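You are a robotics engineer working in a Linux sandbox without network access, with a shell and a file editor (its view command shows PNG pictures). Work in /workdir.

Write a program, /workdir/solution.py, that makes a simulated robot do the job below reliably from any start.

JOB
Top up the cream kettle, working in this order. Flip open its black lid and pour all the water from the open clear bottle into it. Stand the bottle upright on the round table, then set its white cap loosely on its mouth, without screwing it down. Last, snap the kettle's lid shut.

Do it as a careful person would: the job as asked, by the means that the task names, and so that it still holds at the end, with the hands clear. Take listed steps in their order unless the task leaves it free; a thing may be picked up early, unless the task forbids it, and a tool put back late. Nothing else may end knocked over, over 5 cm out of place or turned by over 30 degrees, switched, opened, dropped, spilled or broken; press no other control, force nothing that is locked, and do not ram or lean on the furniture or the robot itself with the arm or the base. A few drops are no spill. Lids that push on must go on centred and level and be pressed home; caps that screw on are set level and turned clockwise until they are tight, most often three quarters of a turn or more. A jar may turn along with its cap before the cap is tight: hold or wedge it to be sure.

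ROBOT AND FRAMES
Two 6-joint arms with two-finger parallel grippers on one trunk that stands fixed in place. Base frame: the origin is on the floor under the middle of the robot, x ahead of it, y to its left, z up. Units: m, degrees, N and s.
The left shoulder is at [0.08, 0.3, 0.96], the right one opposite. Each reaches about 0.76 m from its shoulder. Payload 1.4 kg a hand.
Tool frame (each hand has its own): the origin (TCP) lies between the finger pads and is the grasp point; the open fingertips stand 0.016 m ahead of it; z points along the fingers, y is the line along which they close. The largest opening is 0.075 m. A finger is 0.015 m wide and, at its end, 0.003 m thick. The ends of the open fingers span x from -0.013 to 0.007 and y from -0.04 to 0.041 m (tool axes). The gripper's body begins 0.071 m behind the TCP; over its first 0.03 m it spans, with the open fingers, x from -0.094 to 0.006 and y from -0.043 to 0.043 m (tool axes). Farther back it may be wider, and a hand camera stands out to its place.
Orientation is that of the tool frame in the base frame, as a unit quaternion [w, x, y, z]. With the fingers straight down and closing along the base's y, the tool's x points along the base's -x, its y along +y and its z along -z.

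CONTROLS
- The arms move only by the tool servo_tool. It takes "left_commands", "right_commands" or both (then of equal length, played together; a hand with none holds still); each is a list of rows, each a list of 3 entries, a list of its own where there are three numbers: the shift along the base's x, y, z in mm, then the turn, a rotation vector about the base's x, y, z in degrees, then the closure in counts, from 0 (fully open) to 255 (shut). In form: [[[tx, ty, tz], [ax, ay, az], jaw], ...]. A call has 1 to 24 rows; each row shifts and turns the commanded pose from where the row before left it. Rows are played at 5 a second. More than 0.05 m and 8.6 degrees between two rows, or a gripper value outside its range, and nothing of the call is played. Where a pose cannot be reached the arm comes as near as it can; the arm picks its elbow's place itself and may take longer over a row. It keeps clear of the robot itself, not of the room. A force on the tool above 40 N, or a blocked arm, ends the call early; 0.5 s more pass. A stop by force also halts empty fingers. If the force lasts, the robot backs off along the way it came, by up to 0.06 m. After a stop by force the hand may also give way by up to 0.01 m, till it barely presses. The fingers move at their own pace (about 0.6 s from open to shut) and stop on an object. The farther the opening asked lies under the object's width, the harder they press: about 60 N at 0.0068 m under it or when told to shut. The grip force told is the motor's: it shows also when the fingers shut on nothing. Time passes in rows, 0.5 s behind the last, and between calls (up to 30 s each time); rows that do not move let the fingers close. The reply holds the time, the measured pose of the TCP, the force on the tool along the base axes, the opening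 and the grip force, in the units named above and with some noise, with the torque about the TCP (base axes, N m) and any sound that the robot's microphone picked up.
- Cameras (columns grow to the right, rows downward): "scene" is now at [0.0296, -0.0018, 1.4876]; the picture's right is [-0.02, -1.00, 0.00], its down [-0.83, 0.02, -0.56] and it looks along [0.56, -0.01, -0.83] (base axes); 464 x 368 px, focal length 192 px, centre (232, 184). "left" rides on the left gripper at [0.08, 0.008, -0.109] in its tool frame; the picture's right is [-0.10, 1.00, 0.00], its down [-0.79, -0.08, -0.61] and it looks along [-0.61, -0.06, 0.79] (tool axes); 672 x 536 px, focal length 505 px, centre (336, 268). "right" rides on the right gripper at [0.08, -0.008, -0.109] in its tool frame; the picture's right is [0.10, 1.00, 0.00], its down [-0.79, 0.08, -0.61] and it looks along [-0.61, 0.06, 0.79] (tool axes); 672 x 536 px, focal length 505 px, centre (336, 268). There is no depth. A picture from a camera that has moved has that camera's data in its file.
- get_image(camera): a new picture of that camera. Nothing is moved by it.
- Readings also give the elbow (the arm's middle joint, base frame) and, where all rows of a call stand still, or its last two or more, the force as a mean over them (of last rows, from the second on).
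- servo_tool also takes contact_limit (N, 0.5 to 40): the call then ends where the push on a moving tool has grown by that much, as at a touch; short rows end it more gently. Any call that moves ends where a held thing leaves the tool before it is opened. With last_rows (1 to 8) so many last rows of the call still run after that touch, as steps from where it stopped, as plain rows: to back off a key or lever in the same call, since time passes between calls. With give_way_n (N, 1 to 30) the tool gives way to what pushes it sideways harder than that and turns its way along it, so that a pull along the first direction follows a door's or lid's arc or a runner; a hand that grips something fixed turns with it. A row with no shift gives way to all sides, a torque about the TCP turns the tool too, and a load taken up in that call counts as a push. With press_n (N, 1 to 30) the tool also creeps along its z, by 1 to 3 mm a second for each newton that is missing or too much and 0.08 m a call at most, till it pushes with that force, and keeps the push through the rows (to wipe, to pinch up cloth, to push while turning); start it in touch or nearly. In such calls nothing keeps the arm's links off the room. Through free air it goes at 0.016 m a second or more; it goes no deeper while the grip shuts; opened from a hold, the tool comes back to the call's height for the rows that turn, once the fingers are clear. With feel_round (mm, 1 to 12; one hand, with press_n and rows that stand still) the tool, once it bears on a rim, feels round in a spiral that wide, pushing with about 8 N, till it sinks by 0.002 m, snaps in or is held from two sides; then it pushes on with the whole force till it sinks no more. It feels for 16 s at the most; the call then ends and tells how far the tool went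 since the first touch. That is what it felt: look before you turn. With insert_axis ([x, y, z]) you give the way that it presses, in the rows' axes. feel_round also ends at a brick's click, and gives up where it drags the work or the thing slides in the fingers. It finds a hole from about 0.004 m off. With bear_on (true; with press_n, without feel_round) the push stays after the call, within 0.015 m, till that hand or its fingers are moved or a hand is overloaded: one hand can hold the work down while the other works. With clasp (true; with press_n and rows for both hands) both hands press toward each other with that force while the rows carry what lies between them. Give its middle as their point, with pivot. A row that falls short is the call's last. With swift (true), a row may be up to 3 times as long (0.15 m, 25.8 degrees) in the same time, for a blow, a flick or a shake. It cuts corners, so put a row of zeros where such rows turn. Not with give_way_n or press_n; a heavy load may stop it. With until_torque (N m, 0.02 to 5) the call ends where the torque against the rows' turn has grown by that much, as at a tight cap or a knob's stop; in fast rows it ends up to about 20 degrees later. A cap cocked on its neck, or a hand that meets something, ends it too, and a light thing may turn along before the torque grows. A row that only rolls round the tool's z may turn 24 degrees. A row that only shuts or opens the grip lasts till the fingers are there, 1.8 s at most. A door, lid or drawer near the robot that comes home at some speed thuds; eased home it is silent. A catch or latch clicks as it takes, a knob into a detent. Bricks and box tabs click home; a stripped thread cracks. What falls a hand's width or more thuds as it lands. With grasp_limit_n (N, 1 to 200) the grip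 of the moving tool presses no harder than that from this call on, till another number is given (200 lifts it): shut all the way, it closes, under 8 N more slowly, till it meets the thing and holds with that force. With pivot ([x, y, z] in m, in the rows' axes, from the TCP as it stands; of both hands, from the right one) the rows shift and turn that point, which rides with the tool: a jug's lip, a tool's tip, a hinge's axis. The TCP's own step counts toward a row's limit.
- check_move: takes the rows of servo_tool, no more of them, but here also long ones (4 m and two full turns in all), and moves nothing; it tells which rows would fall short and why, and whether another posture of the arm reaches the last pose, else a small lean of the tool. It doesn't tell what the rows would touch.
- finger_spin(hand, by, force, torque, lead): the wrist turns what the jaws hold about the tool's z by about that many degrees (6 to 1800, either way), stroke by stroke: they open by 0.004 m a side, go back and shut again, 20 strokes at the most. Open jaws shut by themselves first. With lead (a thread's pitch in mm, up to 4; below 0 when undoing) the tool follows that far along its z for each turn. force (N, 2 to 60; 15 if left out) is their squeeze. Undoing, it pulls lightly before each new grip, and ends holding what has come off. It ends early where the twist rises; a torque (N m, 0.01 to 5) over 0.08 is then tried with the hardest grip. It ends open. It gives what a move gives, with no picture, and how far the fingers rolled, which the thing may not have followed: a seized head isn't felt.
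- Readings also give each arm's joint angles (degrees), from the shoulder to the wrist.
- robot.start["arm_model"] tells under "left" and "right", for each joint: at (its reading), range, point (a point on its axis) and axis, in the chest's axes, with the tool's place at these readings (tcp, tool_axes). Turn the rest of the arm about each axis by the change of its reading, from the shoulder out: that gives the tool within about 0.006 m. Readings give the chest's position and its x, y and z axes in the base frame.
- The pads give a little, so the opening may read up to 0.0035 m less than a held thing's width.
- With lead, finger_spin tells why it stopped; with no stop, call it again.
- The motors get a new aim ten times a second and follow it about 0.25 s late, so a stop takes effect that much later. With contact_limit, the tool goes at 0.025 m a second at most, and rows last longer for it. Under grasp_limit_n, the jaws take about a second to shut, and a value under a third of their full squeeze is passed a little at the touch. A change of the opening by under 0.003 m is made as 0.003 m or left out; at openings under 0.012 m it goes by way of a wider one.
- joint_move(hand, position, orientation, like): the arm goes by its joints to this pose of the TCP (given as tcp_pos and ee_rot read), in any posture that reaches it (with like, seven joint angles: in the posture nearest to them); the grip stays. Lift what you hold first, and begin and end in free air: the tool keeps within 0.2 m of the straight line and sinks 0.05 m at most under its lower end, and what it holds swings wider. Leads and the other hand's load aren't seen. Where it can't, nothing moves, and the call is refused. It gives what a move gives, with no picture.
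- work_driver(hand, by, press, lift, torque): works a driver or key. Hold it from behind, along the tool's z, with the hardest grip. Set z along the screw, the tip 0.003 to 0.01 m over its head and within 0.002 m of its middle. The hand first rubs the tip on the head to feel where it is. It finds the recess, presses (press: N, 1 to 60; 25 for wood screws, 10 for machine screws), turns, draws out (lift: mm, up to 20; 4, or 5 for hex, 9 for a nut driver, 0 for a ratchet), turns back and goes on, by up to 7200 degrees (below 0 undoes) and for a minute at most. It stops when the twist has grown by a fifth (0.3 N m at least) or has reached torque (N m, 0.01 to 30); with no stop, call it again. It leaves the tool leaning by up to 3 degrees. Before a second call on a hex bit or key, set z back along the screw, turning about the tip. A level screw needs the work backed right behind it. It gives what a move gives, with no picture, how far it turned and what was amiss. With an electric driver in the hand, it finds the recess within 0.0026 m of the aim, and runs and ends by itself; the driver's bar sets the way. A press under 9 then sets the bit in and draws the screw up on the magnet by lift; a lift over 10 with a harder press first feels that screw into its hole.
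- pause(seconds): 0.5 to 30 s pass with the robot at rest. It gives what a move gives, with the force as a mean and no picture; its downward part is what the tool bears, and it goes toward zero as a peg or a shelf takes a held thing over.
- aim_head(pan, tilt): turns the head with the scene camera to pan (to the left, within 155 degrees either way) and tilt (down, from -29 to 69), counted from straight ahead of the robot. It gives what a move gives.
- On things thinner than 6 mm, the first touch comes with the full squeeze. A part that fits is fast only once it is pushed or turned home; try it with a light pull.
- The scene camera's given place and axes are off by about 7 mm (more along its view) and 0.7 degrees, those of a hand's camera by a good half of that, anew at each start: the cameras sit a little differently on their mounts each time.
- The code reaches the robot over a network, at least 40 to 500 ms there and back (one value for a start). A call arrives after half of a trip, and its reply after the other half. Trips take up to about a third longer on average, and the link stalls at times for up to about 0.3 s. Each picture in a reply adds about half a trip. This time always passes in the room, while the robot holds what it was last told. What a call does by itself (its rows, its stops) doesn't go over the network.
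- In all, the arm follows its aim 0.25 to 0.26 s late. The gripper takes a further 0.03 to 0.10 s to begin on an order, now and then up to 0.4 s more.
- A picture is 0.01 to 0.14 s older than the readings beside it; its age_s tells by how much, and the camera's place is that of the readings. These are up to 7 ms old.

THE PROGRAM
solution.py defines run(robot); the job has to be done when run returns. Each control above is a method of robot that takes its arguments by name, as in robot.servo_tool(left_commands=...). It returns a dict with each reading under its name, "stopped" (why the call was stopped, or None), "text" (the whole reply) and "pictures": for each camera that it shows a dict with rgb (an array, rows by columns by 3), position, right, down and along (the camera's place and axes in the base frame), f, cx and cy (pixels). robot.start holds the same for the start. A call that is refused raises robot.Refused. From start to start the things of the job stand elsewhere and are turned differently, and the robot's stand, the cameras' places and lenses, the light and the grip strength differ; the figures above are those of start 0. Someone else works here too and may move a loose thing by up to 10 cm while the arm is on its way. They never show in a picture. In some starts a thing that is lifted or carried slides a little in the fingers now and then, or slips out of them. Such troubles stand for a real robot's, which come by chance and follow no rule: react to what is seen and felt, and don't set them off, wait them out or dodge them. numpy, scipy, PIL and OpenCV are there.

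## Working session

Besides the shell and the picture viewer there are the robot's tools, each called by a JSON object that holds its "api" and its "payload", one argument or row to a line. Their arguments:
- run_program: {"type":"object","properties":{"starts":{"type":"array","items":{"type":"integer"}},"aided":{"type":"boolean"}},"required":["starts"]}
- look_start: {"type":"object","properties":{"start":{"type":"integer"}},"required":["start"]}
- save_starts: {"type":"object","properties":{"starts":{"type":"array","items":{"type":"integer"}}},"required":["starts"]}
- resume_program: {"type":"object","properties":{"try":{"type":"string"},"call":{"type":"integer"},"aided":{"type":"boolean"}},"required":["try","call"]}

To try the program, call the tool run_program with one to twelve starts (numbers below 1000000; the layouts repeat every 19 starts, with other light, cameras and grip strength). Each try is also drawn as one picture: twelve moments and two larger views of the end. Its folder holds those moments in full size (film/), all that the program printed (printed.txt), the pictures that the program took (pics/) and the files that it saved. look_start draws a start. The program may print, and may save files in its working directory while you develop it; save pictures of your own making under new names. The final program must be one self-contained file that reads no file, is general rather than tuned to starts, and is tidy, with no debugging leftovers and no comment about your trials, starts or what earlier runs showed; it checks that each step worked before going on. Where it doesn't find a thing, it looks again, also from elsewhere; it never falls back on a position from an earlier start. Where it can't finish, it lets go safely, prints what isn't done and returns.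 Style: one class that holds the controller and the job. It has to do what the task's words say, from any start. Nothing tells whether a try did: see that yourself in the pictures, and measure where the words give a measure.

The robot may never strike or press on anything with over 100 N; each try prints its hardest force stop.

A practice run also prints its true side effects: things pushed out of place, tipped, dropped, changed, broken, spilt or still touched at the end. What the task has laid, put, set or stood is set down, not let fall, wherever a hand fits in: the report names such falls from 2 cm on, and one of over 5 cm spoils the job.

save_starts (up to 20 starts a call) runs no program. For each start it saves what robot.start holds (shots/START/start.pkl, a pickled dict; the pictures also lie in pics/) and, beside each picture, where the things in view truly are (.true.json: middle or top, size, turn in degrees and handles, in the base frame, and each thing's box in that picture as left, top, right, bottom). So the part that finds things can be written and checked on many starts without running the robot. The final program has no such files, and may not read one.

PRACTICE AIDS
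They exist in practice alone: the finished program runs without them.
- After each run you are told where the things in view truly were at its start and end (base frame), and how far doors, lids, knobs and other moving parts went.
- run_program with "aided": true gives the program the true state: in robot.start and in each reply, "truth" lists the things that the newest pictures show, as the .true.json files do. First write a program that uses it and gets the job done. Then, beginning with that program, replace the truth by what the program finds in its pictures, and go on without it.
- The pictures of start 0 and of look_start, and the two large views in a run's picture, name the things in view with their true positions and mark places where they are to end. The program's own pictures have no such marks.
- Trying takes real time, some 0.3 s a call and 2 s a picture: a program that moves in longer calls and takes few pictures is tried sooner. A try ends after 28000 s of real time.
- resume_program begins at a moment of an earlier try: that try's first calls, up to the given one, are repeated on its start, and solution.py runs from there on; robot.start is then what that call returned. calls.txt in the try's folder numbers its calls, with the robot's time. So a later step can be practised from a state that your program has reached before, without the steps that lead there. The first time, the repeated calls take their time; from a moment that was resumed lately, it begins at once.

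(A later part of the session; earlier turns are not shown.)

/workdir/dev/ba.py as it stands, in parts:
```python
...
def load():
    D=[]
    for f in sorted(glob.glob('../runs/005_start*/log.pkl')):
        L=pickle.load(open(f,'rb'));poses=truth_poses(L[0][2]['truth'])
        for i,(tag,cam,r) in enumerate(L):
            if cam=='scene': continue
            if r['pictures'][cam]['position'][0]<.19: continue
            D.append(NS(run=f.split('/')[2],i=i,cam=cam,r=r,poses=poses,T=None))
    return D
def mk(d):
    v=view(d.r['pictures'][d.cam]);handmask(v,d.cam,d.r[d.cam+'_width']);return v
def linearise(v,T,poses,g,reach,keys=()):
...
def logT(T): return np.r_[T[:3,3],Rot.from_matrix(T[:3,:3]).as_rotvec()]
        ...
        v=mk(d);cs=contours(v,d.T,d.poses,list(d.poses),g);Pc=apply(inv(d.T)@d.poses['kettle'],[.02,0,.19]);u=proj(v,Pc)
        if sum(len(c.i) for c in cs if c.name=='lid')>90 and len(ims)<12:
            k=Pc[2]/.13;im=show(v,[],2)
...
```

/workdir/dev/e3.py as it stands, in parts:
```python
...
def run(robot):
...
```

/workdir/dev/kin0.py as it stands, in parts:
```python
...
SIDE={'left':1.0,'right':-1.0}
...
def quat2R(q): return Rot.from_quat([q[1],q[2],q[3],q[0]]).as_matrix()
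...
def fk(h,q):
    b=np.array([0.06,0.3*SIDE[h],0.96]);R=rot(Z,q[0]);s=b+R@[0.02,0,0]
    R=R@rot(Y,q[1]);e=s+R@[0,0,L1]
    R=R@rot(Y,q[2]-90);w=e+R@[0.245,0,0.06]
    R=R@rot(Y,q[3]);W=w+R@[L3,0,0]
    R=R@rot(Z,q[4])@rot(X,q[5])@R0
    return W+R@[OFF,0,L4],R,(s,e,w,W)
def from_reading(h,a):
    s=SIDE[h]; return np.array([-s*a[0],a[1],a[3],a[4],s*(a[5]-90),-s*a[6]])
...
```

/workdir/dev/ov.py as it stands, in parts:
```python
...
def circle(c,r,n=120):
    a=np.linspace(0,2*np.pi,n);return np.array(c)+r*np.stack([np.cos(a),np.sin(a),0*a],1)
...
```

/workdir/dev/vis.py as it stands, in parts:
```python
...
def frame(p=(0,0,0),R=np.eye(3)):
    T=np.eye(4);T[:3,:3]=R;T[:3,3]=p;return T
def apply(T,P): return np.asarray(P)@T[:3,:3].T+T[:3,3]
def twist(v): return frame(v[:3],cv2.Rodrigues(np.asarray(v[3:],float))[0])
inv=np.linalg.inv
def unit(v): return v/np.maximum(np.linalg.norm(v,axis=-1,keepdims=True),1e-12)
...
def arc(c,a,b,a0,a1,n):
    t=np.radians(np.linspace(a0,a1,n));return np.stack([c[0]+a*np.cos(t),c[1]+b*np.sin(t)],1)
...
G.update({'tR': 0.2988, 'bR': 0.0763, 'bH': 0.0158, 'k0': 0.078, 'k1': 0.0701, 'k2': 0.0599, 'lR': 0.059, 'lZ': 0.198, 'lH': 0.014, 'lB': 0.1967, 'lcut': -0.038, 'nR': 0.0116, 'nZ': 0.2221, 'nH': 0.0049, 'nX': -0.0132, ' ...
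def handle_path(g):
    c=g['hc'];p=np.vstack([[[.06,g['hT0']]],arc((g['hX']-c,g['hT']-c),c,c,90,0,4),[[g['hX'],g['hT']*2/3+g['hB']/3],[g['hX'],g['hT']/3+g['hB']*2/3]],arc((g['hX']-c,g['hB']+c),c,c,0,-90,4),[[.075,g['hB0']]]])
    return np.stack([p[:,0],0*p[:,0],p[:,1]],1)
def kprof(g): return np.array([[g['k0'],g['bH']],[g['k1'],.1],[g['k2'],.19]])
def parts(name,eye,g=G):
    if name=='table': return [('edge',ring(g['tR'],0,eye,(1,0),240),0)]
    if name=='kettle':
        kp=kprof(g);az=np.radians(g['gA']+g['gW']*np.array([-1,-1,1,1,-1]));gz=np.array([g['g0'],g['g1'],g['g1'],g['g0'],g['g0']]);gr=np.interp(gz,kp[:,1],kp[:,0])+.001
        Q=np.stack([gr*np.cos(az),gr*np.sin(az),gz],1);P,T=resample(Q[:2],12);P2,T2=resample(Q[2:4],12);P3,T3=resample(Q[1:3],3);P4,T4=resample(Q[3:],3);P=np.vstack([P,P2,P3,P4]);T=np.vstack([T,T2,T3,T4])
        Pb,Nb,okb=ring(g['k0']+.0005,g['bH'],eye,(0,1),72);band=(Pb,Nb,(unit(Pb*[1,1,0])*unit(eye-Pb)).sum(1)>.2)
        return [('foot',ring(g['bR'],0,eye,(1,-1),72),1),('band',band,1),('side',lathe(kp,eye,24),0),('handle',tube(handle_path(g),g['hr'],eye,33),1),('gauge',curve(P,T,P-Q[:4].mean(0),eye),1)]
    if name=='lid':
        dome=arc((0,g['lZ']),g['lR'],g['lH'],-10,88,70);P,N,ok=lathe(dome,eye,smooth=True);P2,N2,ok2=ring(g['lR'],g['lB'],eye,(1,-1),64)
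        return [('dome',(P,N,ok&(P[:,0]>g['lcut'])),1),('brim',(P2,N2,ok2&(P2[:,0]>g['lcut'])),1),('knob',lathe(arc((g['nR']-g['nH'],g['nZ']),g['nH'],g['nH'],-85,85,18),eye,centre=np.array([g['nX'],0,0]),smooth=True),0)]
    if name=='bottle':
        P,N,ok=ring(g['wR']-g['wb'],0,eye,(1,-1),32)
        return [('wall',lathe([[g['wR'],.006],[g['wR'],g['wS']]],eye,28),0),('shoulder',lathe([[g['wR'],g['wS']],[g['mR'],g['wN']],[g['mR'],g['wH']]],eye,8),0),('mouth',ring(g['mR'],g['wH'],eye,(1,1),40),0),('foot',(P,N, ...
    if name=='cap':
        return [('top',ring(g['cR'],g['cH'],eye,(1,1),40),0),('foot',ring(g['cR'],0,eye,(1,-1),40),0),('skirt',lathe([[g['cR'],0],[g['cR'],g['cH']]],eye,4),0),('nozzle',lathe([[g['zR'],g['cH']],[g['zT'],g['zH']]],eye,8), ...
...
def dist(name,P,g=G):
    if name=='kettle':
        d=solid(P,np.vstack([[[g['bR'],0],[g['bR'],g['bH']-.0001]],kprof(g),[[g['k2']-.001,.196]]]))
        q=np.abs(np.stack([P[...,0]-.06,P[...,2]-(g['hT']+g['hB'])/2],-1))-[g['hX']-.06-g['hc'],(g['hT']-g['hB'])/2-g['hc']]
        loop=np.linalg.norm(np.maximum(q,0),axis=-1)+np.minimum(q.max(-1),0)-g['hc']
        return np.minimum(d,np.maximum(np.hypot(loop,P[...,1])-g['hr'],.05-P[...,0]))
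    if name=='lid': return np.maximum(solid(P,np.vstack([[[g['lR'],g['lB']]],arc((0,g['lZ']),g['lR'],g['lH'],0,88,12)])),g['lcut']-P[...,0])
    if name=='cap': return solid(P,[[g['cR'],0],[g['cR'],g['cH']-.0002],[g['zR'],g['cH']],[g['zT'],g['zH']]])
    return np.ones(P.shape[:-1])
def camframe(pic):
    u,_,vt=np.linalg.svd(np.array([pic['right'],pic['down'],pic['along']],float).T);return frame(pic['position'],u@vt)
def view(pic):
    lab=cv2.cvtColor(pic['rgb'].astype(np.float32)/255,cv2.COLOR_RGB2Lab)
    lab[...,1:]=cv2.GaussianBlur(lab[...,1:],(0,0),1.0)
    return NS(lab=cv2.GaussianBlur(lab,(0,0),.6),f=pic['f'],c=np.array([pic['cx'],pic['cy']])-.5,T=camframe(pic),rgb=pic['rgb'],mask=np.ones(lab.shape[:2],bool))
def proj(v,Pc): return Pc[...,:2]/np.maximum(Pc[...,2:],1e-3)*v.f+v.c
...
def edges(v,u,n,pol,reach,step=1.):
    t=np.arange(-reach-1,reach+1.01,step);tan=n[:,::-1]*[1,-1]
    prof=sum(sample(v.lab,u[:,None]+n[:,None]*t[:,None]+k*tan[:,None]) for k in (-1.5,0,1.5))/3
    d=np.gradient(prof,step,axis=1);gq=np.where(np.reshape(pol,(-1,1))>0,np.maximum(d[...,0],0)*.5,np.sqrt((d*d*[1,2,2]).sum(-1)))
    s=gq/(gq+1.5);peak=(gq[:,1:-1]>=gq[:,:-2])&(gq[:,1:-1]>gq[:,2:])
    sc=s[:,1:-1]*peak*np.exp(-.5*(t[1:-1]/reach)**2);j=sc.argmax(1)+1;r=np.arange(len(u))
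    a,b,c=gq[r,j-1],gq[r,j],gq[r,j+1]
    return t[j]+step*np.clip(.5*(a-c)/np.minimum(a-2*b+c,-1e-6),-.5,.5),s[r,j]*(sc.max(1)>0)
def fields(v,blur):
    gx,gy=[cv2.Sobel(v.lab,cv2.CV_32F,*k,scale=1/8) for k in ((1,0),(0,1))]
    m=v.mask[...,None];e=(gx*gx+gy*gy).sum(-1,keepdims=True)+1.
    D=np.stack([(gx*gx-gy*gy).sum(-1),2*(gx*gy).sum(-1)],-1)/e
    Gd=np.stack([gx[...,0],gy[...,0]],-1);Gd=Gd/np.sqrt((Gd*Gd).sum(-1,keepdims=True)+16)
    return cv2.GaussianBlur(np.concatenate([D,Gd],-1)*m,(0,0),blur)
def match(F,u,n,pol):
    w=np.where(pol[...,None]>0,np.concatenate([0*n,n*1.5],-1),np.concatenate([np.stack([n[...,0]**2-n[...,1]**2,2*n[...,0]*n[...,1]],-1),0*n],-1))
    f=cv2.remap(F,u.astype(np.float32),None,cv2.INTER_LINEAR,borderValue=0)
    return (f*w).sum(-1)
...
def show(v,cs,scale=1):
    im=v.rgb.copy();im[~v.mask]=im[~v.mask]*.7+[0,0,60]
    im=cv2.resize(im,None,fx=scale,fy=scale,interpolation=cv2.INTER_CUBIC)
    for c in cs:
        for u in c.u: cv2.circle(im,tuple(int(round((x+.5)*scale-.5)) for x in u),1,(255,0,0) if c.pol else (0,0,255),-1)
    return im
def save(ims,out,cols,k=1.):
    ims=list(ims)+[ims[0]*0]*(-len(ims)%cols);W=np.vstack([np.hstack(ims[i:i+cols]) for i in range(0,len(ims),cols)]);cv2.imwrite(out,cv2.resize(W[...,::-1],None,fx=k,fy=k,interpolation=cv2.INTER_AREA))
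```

View /workdir/pics/a.png

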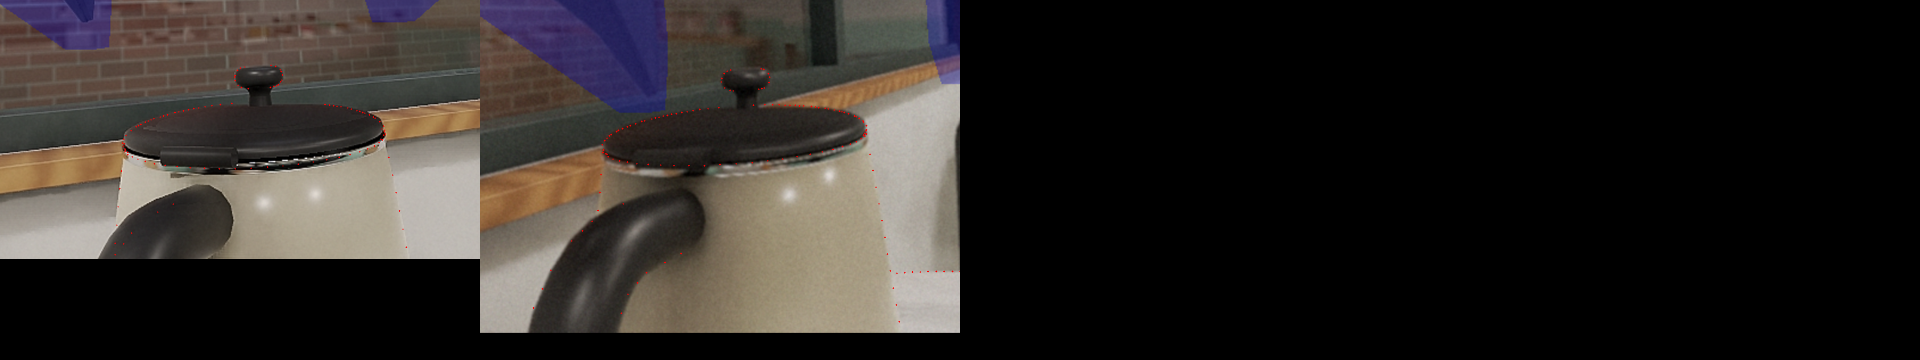

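```bash
cd /workdir/dev; python3 - <<'E'
s=open('vis.py').read()
s=s.replace("dome=arc((0,g['lZ']),g['lR'],g['lH'],-10,88,70);","dome=lidprof(g);")
s=s.replace("def kprof(g): return np.array([[g['k0'],g['bH']],[g['k1'],.1],[g['k2'],.19]])","""def kprof(g): return np.array([[g['k0'],g['bH']],[g['k1'],.06],[g['k3'],.105],[g['k4'],.15],[g['k2'],.19]])
def lidprof(g):
    e=g['le'];a=arc((g['lR']-e,g['lZ']),e,e,-15,72,40);r=np.linspace(1,.05,30)[1:]
    return np.vstack([a,np.stack([r*a[-1,0],a[-1,1]+g['lH']*(1-r*r)],1)])""")
s=s.replace("np.vstack([[[g['lR'],g['lB']]],arc((0,g['lZ']),g['lR'],g['lH'],0,88,12)])","np.vstack([[[g['lR']-.001,g['lB']-.002]],lidprof(g)[12:]])")
s=s.replace("def handle_path","G.update({'tR': 0.2987, 'bR': 0.076, 'bH': 0.0164, 'k0': 0.0784, 'k1': 0.0745,'k3':.070,'k4':.0645, 'k2': 0.0597, 'lR': 0.0592, 'lZ': 0.1983, 'lH': 0.008,'le':.003, 'lB': 0.1965, 'nR': 0.0116, 'nZ': 0.2217, 'nH': 0.0048, 'nX': -0.0128, 'hX': 0.1229, 'hT': 0.1802, 'hB': 0.0404, 'hr': 0.0114, 'hc': 0.0293, 'hT0': 0.1771, 'hB0': 0.0356, 'gA': -103.0072, 'gW': 9.7589, 'g0': 0.0425, 'g1': 0.145})\ndef handle_path")
open('vis.py','w').write(s)
s=open('ba.py').read()
s=s.replace("if c.name=='lid')>90 and","if c.name=='lid')>66 and").replace("len(ims)<12","len(ims)<8")
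open('ba.py','w').write(s)
E
time python3 ba.py; cat > err.py <<'E'
from ba import *
D=load();g,Ts=pickle.load(open('ba.pkl','rb'));rows=[]
for d,T in zip(D,Ts):
    v=mk(d);o=linearise(v,T,d.poses,g,3)
    if o is None: continue
    cs,off,s,w,J,_=o;H=J.T@(J*w[:,None]);C=inv(H+np.eye(6)*1e-3)*4
    tool_=frame(d.r[d.cam+'_tcp_pos'],quat2R(d.r[d.cam+'_ee_rot']));M=inv(tool_)@v.T
    E=logT(inv(tool_)@T@inv(M));q=from_reading(d.cam,d.r[d.cam+'_joint angles'])
    if np.sqrt(np.diag(C)[:3].sum())<.003 and np.mean(abs(off)<1.5)>.7:
        rows.append((d.run,d.cam,q,E,tool_,M,T,H))
        if d.run[4:] in('start4','start8'): print(d.run[4:],d.cam[0],q.round(),(E[:3]*1000).round(1),np.degrees(E[3:]).round(1))
pickle.dump(rows,open('err.pkl','wb'));print(len(rows))
E
python3 err.py
```

```text
{'tR': 0.2986, 'bR': 0.0759, 'bH': 0.0161, 'k0': 0.0778, 'k1': 0.0749, 'k2': 0.0596, 'lR': 0.0589, 'lZ': 0.1977, 'lH': 0.0056, 'lB': 0.1964, 'lcut': -0.038, 'nR': 0.0116, 'nZ': 0.2217, 'nH': 0.0049, 'nX': -0.0129, 'hX': 0.1226, 'hT': 0.1804, 'hB': 0.0404, 'hr': 0.0114, 'hc': 0.029, 'hT0': 0.1771, 'hB0': 0.0357, 'gA': -103.0401, 'gW': 9.7409, 'g0': 0.0433, 'g1': 0.145, 'wR': 0.0308, 'wS': 0.1498, 'wN': 0.1602, 'mR': 0.0238, 'wH': 0.175, 'wb': 0.0043, 'cR': 0.0268, 'cH': 0.0143, 'zR': 0.0083, 'zT': 0.0017, 'zH': 0.05, 'k3': 0.0695, 'k4': 0.0646, 'le': 0.0049}
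table.edge 7602 med -0.02 mad 0.21 in1.5 0.89 str 0.75
kettle.foot 1657 med -0.23 mad 0.81 in1.5 0.68 str 0.81
kettle.band 1282 med 0.00 mad 0.44 in1.5 0.85 str 0.83
kettle.side 3558 med -0.03 mad 0.71 in1.5 0.77 str 0.68
kettle.handle 2700 med -0.09 mad 0.72 in1.5 0.74 str 0.82
lid.dome 2245 med -0.15 mad 0.55 in1.5 0.76 str 0.72
lid.brim 1931 med 0.01 mad 0.44 in1.5 0.83 str 0.83
lid.knob 1371 med -0.02 mad 0.42 in1.5 0.89 str 0.84
bottle.wall 3785 med -0.01 mad 0.23 in1.5 0.95 str 0.83
bottle.shoulder 1058 med 0.05 mad 0.33 in1.5 0.89 str 0.81
bottle.mouth 2428 med 0.03 mad 0.46 in1.5 0.85 str 0.71
cap.top 1670 med -0.06 mad 0.36 in1.5 0.92 str 0.69
cap.foot 964 med -0.02 mad 0.40 in1.5 0.91 str 0.76
cap.skirt 376 med 0.26 mad 0.93 in1.5 0.87 str 0.72
cap.nozzle 769 med -0.01 mad 0.45 in1.5 0.87 str 0.55
bottle.foot 373 med -0.08 mad 0.67 in1.5 0.82 str 0.75
kettle.gauge 947 med -0.01 mad 0.39 in1.5 0.81 str 0.82
start4 l [ 19.  12. 105.  59. -59.  89.] [-4.9 -4.3 11.1] [ 1.9 -1.4 -3.4]
start4 l [-13.  11.  88.  61. -17. -12.] [ 4.3 -2.4  7.4] [ 0.1  3.7 -2. ]
start4 l [-32. -13. 117.  40.  11. -37.] [ 8.   1.8 12.4] [-1.7  3.6  0.9]
start4 l [-30.   1. 103.  53.   7. -46.] [ 4.5  1.3 10.8] [-2.4  3.2  0.5]
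start4 r [ 52.  27.  59.  71. -15.  -4.] [ 6.8  2.1 -4.1] [ 0.2  0.1 -0.7]
start4 r [ 22.  -9. 108.  68.  -7. -14.] [ 2.   2.2 -7.3] [ 0.  -0.2 -0.7]
start4 r [-11.   1. 128.  23.  52. -69.] [ 1.7  1.  -9. ] [ 0.4 -0.6 -1. ]
start4 r [  4.   6. 132.  28.  16. -18.] [ 1.   0.4 -7.5] [ 0.1  0.1 -0.5]
start4 r [  9.   3. 136.  22.  14. -34.] [ 1.3 -1.  -7. ] [-0.3  0.3 -0.4]
start4 r [ 17.  -1. 118.  26.  35. -33.] [ 3.4 -0.3 -8.1] [ 0.4  0.1 -0.9]
start4 r [  8.   8. 102.  54.  15. -46.] [ 0.8  1.2 -7.4] [ 0.2 -0.3 -0.8]
start4 r [ 18.  24.  84.  65.   3. -17.] [ 1.5  1.6 -6.9] [ 0.  -0.2 -1. ]
start4 r [  2.  -5.  97.  62.  22. -22.] [ 2.1  2.1 -6.5] [ 0.  -0.3 -0.9]
start4 r [-32.   0. 137.  43.  40. -92.] [-0.8 -0.  -5.6] [ 0.8 -1.  -1. ]
start4 r [ -5.  -2. 109.  71.   7. -64.] [-2.3 -0.5 -5.1] [ 0.2 -0.3 -0.5]
start4 r [ 39.  10.  88.  52.   3. -49.] [ 6.1  2.8 -6.5] [ 0.4 -0.  -0.6]
start8 l [ -2.   1. 120.   6. -17.  10.] [8.4 2.8 1.6] [1.5 1.6 0.7]
start8 l [-24.   2.  89.  48.  14. -11.] [9.7 6.  1.8] [1.2 2.1 2. ]
start8 l [-37.  24. 111.  12.  40. -26.] [10.9  4.9  1.8] [0.2 1.6 2.6]
start8 l [-27.   6. 103.  38.  -2.  26.] [10.   5.3 -0.1] [2.1 1.2 1.7]
start8 l [-54.  23. 117.   6.  43. -50.] [10.3  4.5  3.7] [-1.   1.7  2.4]
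start8 l [-11.  35.  49.  71.  -2.   6.] [ 7.5  2.7 -1. ] [1.2 1.7 1.2]
start8 l [  5.  26.  66.  59. -23.  45.] [ 6.7  0.3 -1. ] [1.9 0.3 0.4]
start8 l [-16.  -2. 128.  17.   4.  -8.] [ 6.8  5.5 -0.3] [0.9 2.2 1.6]
start8 l [-17.  17.  66.  77. -10.  45.] [ 8.5  4.7 -1.9] [1.9 0.6 0.9]
start8 l [-10.  14. 105.   9.  -3.  35.] [ 8.7 -1.2  1.6] [2.  1.  1.2]
start8 l [-36.  22.  95.  36.  10.  18.] [10.9  7.4 -0.2] [1.9 1.5 2. ]
start8 r [ 67.  22. 118.   8. -51. 100.] [ 3.2 -2.   3.6] [ 0.1 -0.4  1.4]
start8 r [ 30.  10. 105.  25.   7.  -9.] [ 6.1  2.5 -0.2] [ 0.4 -0.2  1.3]
start8 r [32. 32. 82. 54. -5. -1.] [ 4.6 -0.5  2.8] [ 0.4 -0.3  1.5]
start8 r [-20.  22. 132.  19.  46. -81.] [ 1.9  1.2 -1.6] [ 0.5 -0.2  0.8]
start8 r [ 42.  49.  47.  48. -10.  14.] [ 4.9 -1.1  2.6] [ 0.2 -0.1  1.4]
start8 r [ 21.  36.  72.  51.  25. -29.] [6.4 0.9 0.8] [ 0.3 -0.1  1.2]
start8 r [ 14.  28.  60.  71.  30. -59.] [ 6.1  1.8 -2.5] [ 0.4 -0.   1. ]
start8 r [ 25.  12. 130.   8.   5.   6.] [ 5.2  0.3 -1.2] [ 0.1 -0.3  1.2]
start8 r [ 44.  45.  41.  57. -13.  19.] [ 6.5 -2.6  1.2] [ 0.  -0.2  1.3]
93
real	1m40.987s
user	1m51.411s
sys	0m2.632s
```

View /workdir/pics/a.png

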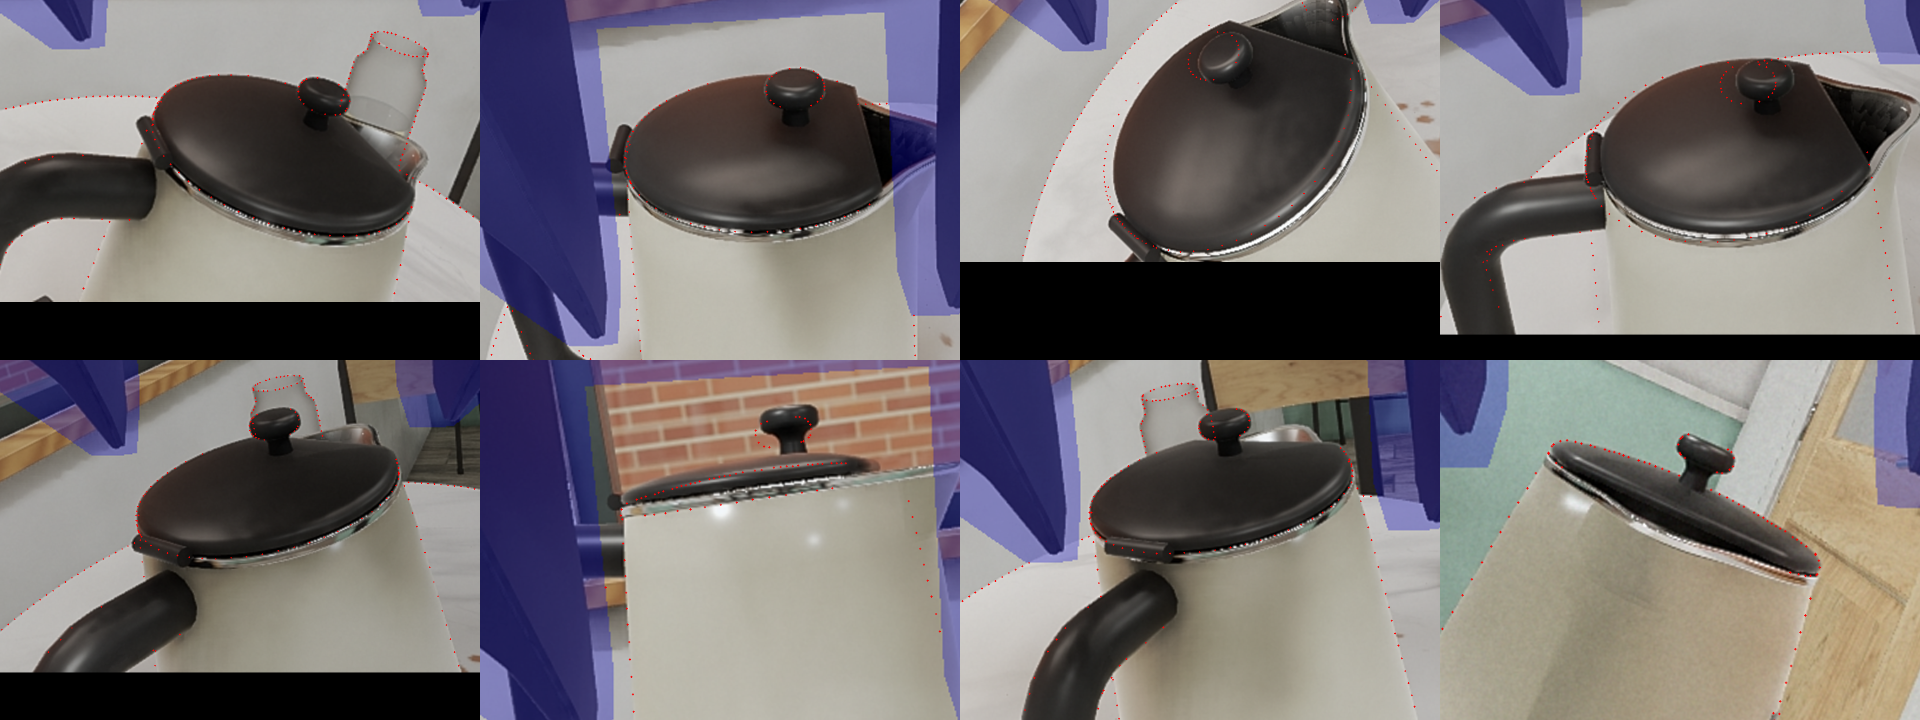

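```bash
cd /workdir/dev; cat > err2.py <<'E'
from ba import *
from scipy.optimize import least_squares
rows=pickle.load(open('err.pkl','rb'))
groups={}
for r in rows: groups.setdefault((r[1],r[0]),[]).append(r)
def F(h,q): p,R,_=fk(h,q);return frame(p,R)
for (h,run),rs in sorted(groups.items()):
    def errs(x): return [logT(inv(T)@F(h,q+x[:6])@inv(F(h,q))@tl@M@twist(x[6:])) for _,_,q,E,tl,M,T,H in rs]
    Ls=[np.linalg.cholesky(inv(inv(r[7]+np.eye(6)*1e-3)*4+np.diag([.001**2]*3+[.003**2]*3))).T for r in rs]
    def res(x): return np.concatenate([L@e for L,e in zip(Ls,errs(x))]+[x[:6]/3,x[6:9]/.003,x[9:]/.005])
    s=least_squares(res,np.zeros(12),loss='soft_l1',x_scale=[1]*6+[.003]*6);e=np.array(errs(s.x))
    print(h[0],run[4:],len(rs),'off',s.x[:6].round(1),'mount',(s.x[6:9]*1000).round(1),np.degrees(s.x[9:]).round(1),'res mm',(np.sqrt((e[:,:3]**2).mean(0))*1000).round(1),'deg',np.degrees(np.sqrt((e[:,3:]**2).mean(0))).round(2))
E
python3 err2.py
```

```text
l start1 6 off [-0.2  0.8 -0.7  1.   0.6  3.7] mount [1.8 0.  4. ] [-0.1  0.1  0.1] res mm [3.  1.2 1.5] deg [0.09 0.21 0.1 ]
l start12 9 off [-0.3 -0.7  0.8 -2.5  0.1  2.1] mount [-3.7  0.5 -7.1] [ 0.3 -0.4 -0.1] res mm [1.2 1.5 1. ] deg [0.11 0.15 0.09]
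l start14 7 off [-0.3 -1.4  2.3 -2.   0.7 -3. ] mount [-1.  -4.2 -5.7] [-0.4  0.5  0.2] res mm [2.8 2.2 2. ] deg [0.22 0.45 0.12]
l start3 13 off [-0.5  0.6 -0.6  1.3  2.5 -0.9] mount [ 4.8  0.3 -1.1] [-0.1 -0.1 -0.2] res mm [1.4 1.2 1.4] deg [0.19 0.36 0.18]
l start4 4 off [ 0.1  2.4 -2.3  3.9 -1.1 -0.1] mount [-1.7 -2.9  8.3] [-0.3  0.2  0.2] res mm [1.1 2.1 1.6] deg [0.07 0.21 0.3 ]
l start8 11 off [ 0.3  1.  -1.4  2.4 -1.2  1.7] mount [ 3.2 -4.6 -3.5] [-0.1 -0.  -0.1] res mm [2.8 1.7 1.4] deg [0.11 0.32 0.14]
r start1 5 off [-0.6  0.8 -1.9  2.4  1.5 -2.4] mount [ 1.7 -6.   1.2] [0.1 0.1 0. ] res mm [4.4 1.5 2. ] deg [0.21 0.86 0.12]
r start12 6 off [-0.8  1.2 -1.9  4.4  2.1 -4.9] mount [-2.9 -1.3  6.3] [-0.4 -0.2 -0.1] res mm [5.7 1.7 1.3] deg [0.13 1.61 1.14]
r start14 2 off [ 0.2  1.6 -0.1  2.9 -1.1 -1.7] mount [-1.8 11.1  1.2] [ 0.  -0.1 -0.1] res mm [1.  1.1 2.3] deg [0.86 0.07 0.66]
r start3 9 off [ 0.8 -0.7  0.9 -1.6 -1.3 -2.8] mount [ 4.8  2.  -5. ] [ 0.1 -0.1 -0.2] res mm [2.  1.8 0.8] deg [0.26 0.34 0.12]
r start4 12 off [-0.3  0.1 -0.2  0.2  0.6 -0.9] mount [ 2.8  2.7 -6.4] [ 0.1 -0.3 -0.4] res mm [1.5 1.8 1.6] deg [0.26 0.14 0.23]
r start8 9 off [-0.2 -0.4  0.7 -0.5 -0.   1.1] mount [ 1.1 -4.  -1.5] [-0.  -0.1 -0.1] res mm [1.5 2.  1.2] deg [0.12 0.14 0.13]
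```

```bash
cd /workdir/dev; python3 - <<'E'
from vis import *
L=pickle.load(open('../runs/004_start0/log.pkl','rb'))
ls=[r for t,c,r in L if c=='left'];print([r['left_width'] for r in ls])
ims=[]
for r in (ls[4],ls[2],ls[0]):
    im=(255*(r['pictures']['left']['rgb']/255.)**.6).astype(np.uint8).copy()
    v=view(r['pictures']['left']);tl=frame(r['left_tcp_pos'],quat2R(r['left_ee_rot']));M=inv(v.T)@tl;w=r['left_width']
    for k in (1,-1):
        for P in [(0,0,0),(0,0,.016),(.007,0,.016),(-.013,0,.016),(0,0,-.05)]:
            u=proj(v,apply(M,np.array(P)+[0,k*w/2,0]));cv2.circle(im,(int(u[0]),int(u[1])),2,(255,0,0),-1)
    for x in range(0,672,50):
        for y in range(0,536,50): cv2.circle(im,(x,y),1,(0,255,0),-1)
    ims.append(im[150:])
print(inv(M))
L=pickle.load(open('../runs/005_start4/log.pkl','rb'));r=[r for t,c,r in L if c=='right'][0];print(inv(frame(r['right_tcp_pos'],quat2R(r['right_ee_rot'])))@camframe(r['pictures']['right']))
save(ims,'../pics/a.png',3,1)
E
```

```text
[0.0, 0.016, 0.037, 0.0569, 0.075]
[[-0.0967 -0.787  -0.6093  0.0811]
 [ 0.9953 -0.0771 -0.0584  0.0084]
 [-0.001  -0.6121  0.7908 -0.1094]
 [ 0.      0.      0.      1.    ]]
[[ 0.0983 -0.7857 -0.6107  0.0814]
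 [ 0.9952  0.0782  0.0596 -0.0088]
 [ 0.0009 -0.6136  0.7896 -0.1098]
 [ 0.      0.      0.      1.    ]]
```

View /workdir/pics/a.png

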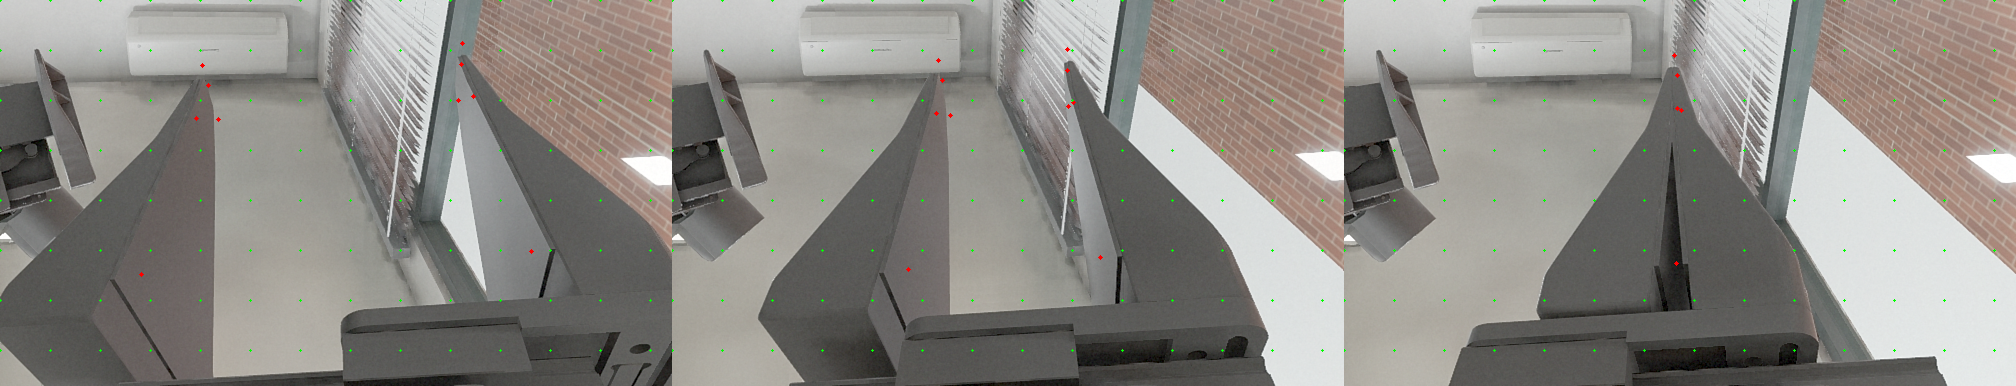

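```bash
cd /workdir/dev; cat > fing.py <<'E'
from vis import *
from scipy.optimize import least_squares
sets=[]
for f in sorted(glob.glob('../runs/005_start*/log.pkl'))+['../runs/004_start0/log.pkl']:
    L=pickle.load(open(f,'rb'))
    for h in SIDE:
        rs=[r for t,c,r in L if c==h];pic=dict(rs[0]['pictures'][h]);M=inv(frame(rs[0][h+'_tcp_pos'],quat2R(rs[0][h+'_ee_rot'])))@camframe(pic)
        if '004' in f:
            if h=='left': sets.append((h,M,[(view(r['pictures'][h]),r['left_width']) for r in rs[1:]]))
            continue
        pic['rgb']=np.mean([r['pictures'][h]['rgb'] for r in rs],0).astype(np.uint8);sets.append((h,M,[(view(pic),.075)]))
for s in range(19):
    d=pickle.load(open(f'../shots/{s}/start.pkl','rb'))
    if s in (1,4,8,12,14,3): continue
    for h in SIDE:
        pic=d['pictures'][h];sets.append((h,inv(frame(d[h+'_tcp_pos'],quat2R(d[h+'_ee_rot'])))@camframe(pic),[(view(pic),.075)]))
for h in SIDE: print(np.mean([m for a,m,_ in sets if a==h],0))
V0=np.array([(.006,.021,-.047),(.005,.0055,-.008),(.004,.002,.015),(.002,0,.016),(-.008,0,.015),(-.022,0,-.002),(-.06,.002,-.035)])
CNT=[14,10,3,4,8,12]
def pts(V,w):
    P=np.vstack([V[i]+(V[i+1]-V[i])*((np.arange(n)+.5)/n)[:,None] for i,n in enumerate(CNT)]);T=np.repeat(np.diff(V,axis=0),CNT,0)
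    P=P+[0,w/2,0];return np.vstack([P,P*[1,-1,1]]),np.vstack([T,-T*[1,-1,1]])
def geo(v,M,V,w):
    P,T=pts(V,w);Mi=inv(M);u=proj(v,apply(Mi,P));t=unit(proj(v,apply(Mi,P+T*.01))-u);return u,t[:,::-1]*[1,-1]*-1
V=V0.copy();X_=np.zeros((len(sets),6))
for i,(h,M,vs) in enumerate(sets):
    v,w=vs[-1];F=fields(v,3);u,n=geo(v,M,V,w);P,_=pts(V,w);a=np.arange(-.012,.0121,.001);S=np.array([(x,y,z) for x in a for y in a for z in a])
    sc=match(F,proj(v,apply(inv(M),P)[None]-S[:,None]),n,np.ones(len(P))).mean(1);X_[i,:3]=S[sc.argmax()]
    if i==0: print(u[:3],n[:3],sc.max())
for reach in (12,10,8,6,5,4,3,3,3):
    obs=[]
    for i,(h,M,vs) in enumerate(sets):
        for v,w in vs:
            u,n=geo(v,M@twist(X_[i]),V,w);off,s=edges(v,u,n,np.ones(len(u)),reach);s=s*((u[:,0]>5)&(u[:,0]<666)&(u[:,1]<400));obs.append((i,v,w,u+n*off[:,None],n,s/(1+(off/(.35*reach))**2)))
    def res(x):
        V=x[:21].reshape(7,3);Xs=x[21:].reshape(-1,6)
        r=[((proj(v,apply(inv(sets[i][1]@twist(Xs[i])),pts(V,w)[0]))-m)*n).sum(1)*s for i,v,w,m,n,s in obs]
        return np.concatenate(r+[(Xs/([.003]*3+[.005]*3)).ravel()*2,((V-V0)/.005).ravel()*2,[V[3,1]/.0002,V[4,1]/.0002]])
    x=least_squares(res,np.r_[V.ravel(),X_.ravel()],x_scale=.001,max_nfev=3).x;V=x[:21].reshape(7,3);X_=x[21:].reshape(-1,6)
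print(V);print((X_[:13,:3]*1000).round(1),np.degrees(X_[:,3:]).std(0),X_[:,:3].mean(0),X_[:,:3].std(0))
ims=[]
for i in (0,1,12,15):
    h,M,vs=sets[i];v,w=vs[0];u,n=geo(v,M@twist(X_[i]),V,w);ims.append(show(v,[NS(u=u,pol=1)])[150:430])
save(ims,'../pics/a.png',2,1.3)
E
time python3 fing.py
```

```text
[[-0.0977 -0.7871 -0.609   0.0803]
 [ 0.9952 -0.0773 -0.0596  0.0079]
 [-0.0002 -0.6119  0.7909 -0.1087]
 [ 0.      0.      0.      1.    ]]
[[ 0.0975 -0.7872 -0.6089  0.0802]
 [ 0.9952  0.077   0.0598 -0.0078]
 [-0.0002 -0.6118  0.791  -0.1093]
 [ 0.      0.      0.      1.    ]]
[[650.7999 357.1225]
 [637.2138 346.5291]
 [624.2788 336.4435]] [[ 0.6149 -0.7886]
 [ 0.6149 -0.7886]
 [ 0.6149 -0.7886]] 0.4381953261191582
[[ 0.0055  0.022  -0.0465]
 [ 0.0053  0.0075 -0.0113]
 [ 0.0053  0.0026  0.016 ]
 [ 0.0048 -0.0001  0.0154]
 [-0.0057 -0.0001  0.0154]
 [-0.0188 -0.0001  0.0006]
 [-0.0568  0.003  -0.038 ]]
[[ 3.1  1.4  5.6]
 [ 0.8 -2.1 -0.4]
 [-3.8 -1.3 -1.8]
 [-0.4  0.4 -0.5]
 [-0.  -2.9 -0. ]
 [-0.3  4.4  2.7]
 [ 2.4  0.6 -0.5]
 [ 2.5  2.1 -2.2]
 [-3.5 -2.   6.7]
 [ 0.8  3.5 -4.9]
 [ 2.6 -1.9 -6.3]
 [-0.9 -3.2 -0.8]
 [ 0.5 -1.5 -3.3]] [0.0808 0.0914 0.1763] [0.0004 0.0001 0.0001] [0.0022 0.0024 0.0048]
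real	0m31.149s
user	0m36.573s
sys	0m0.735s
```

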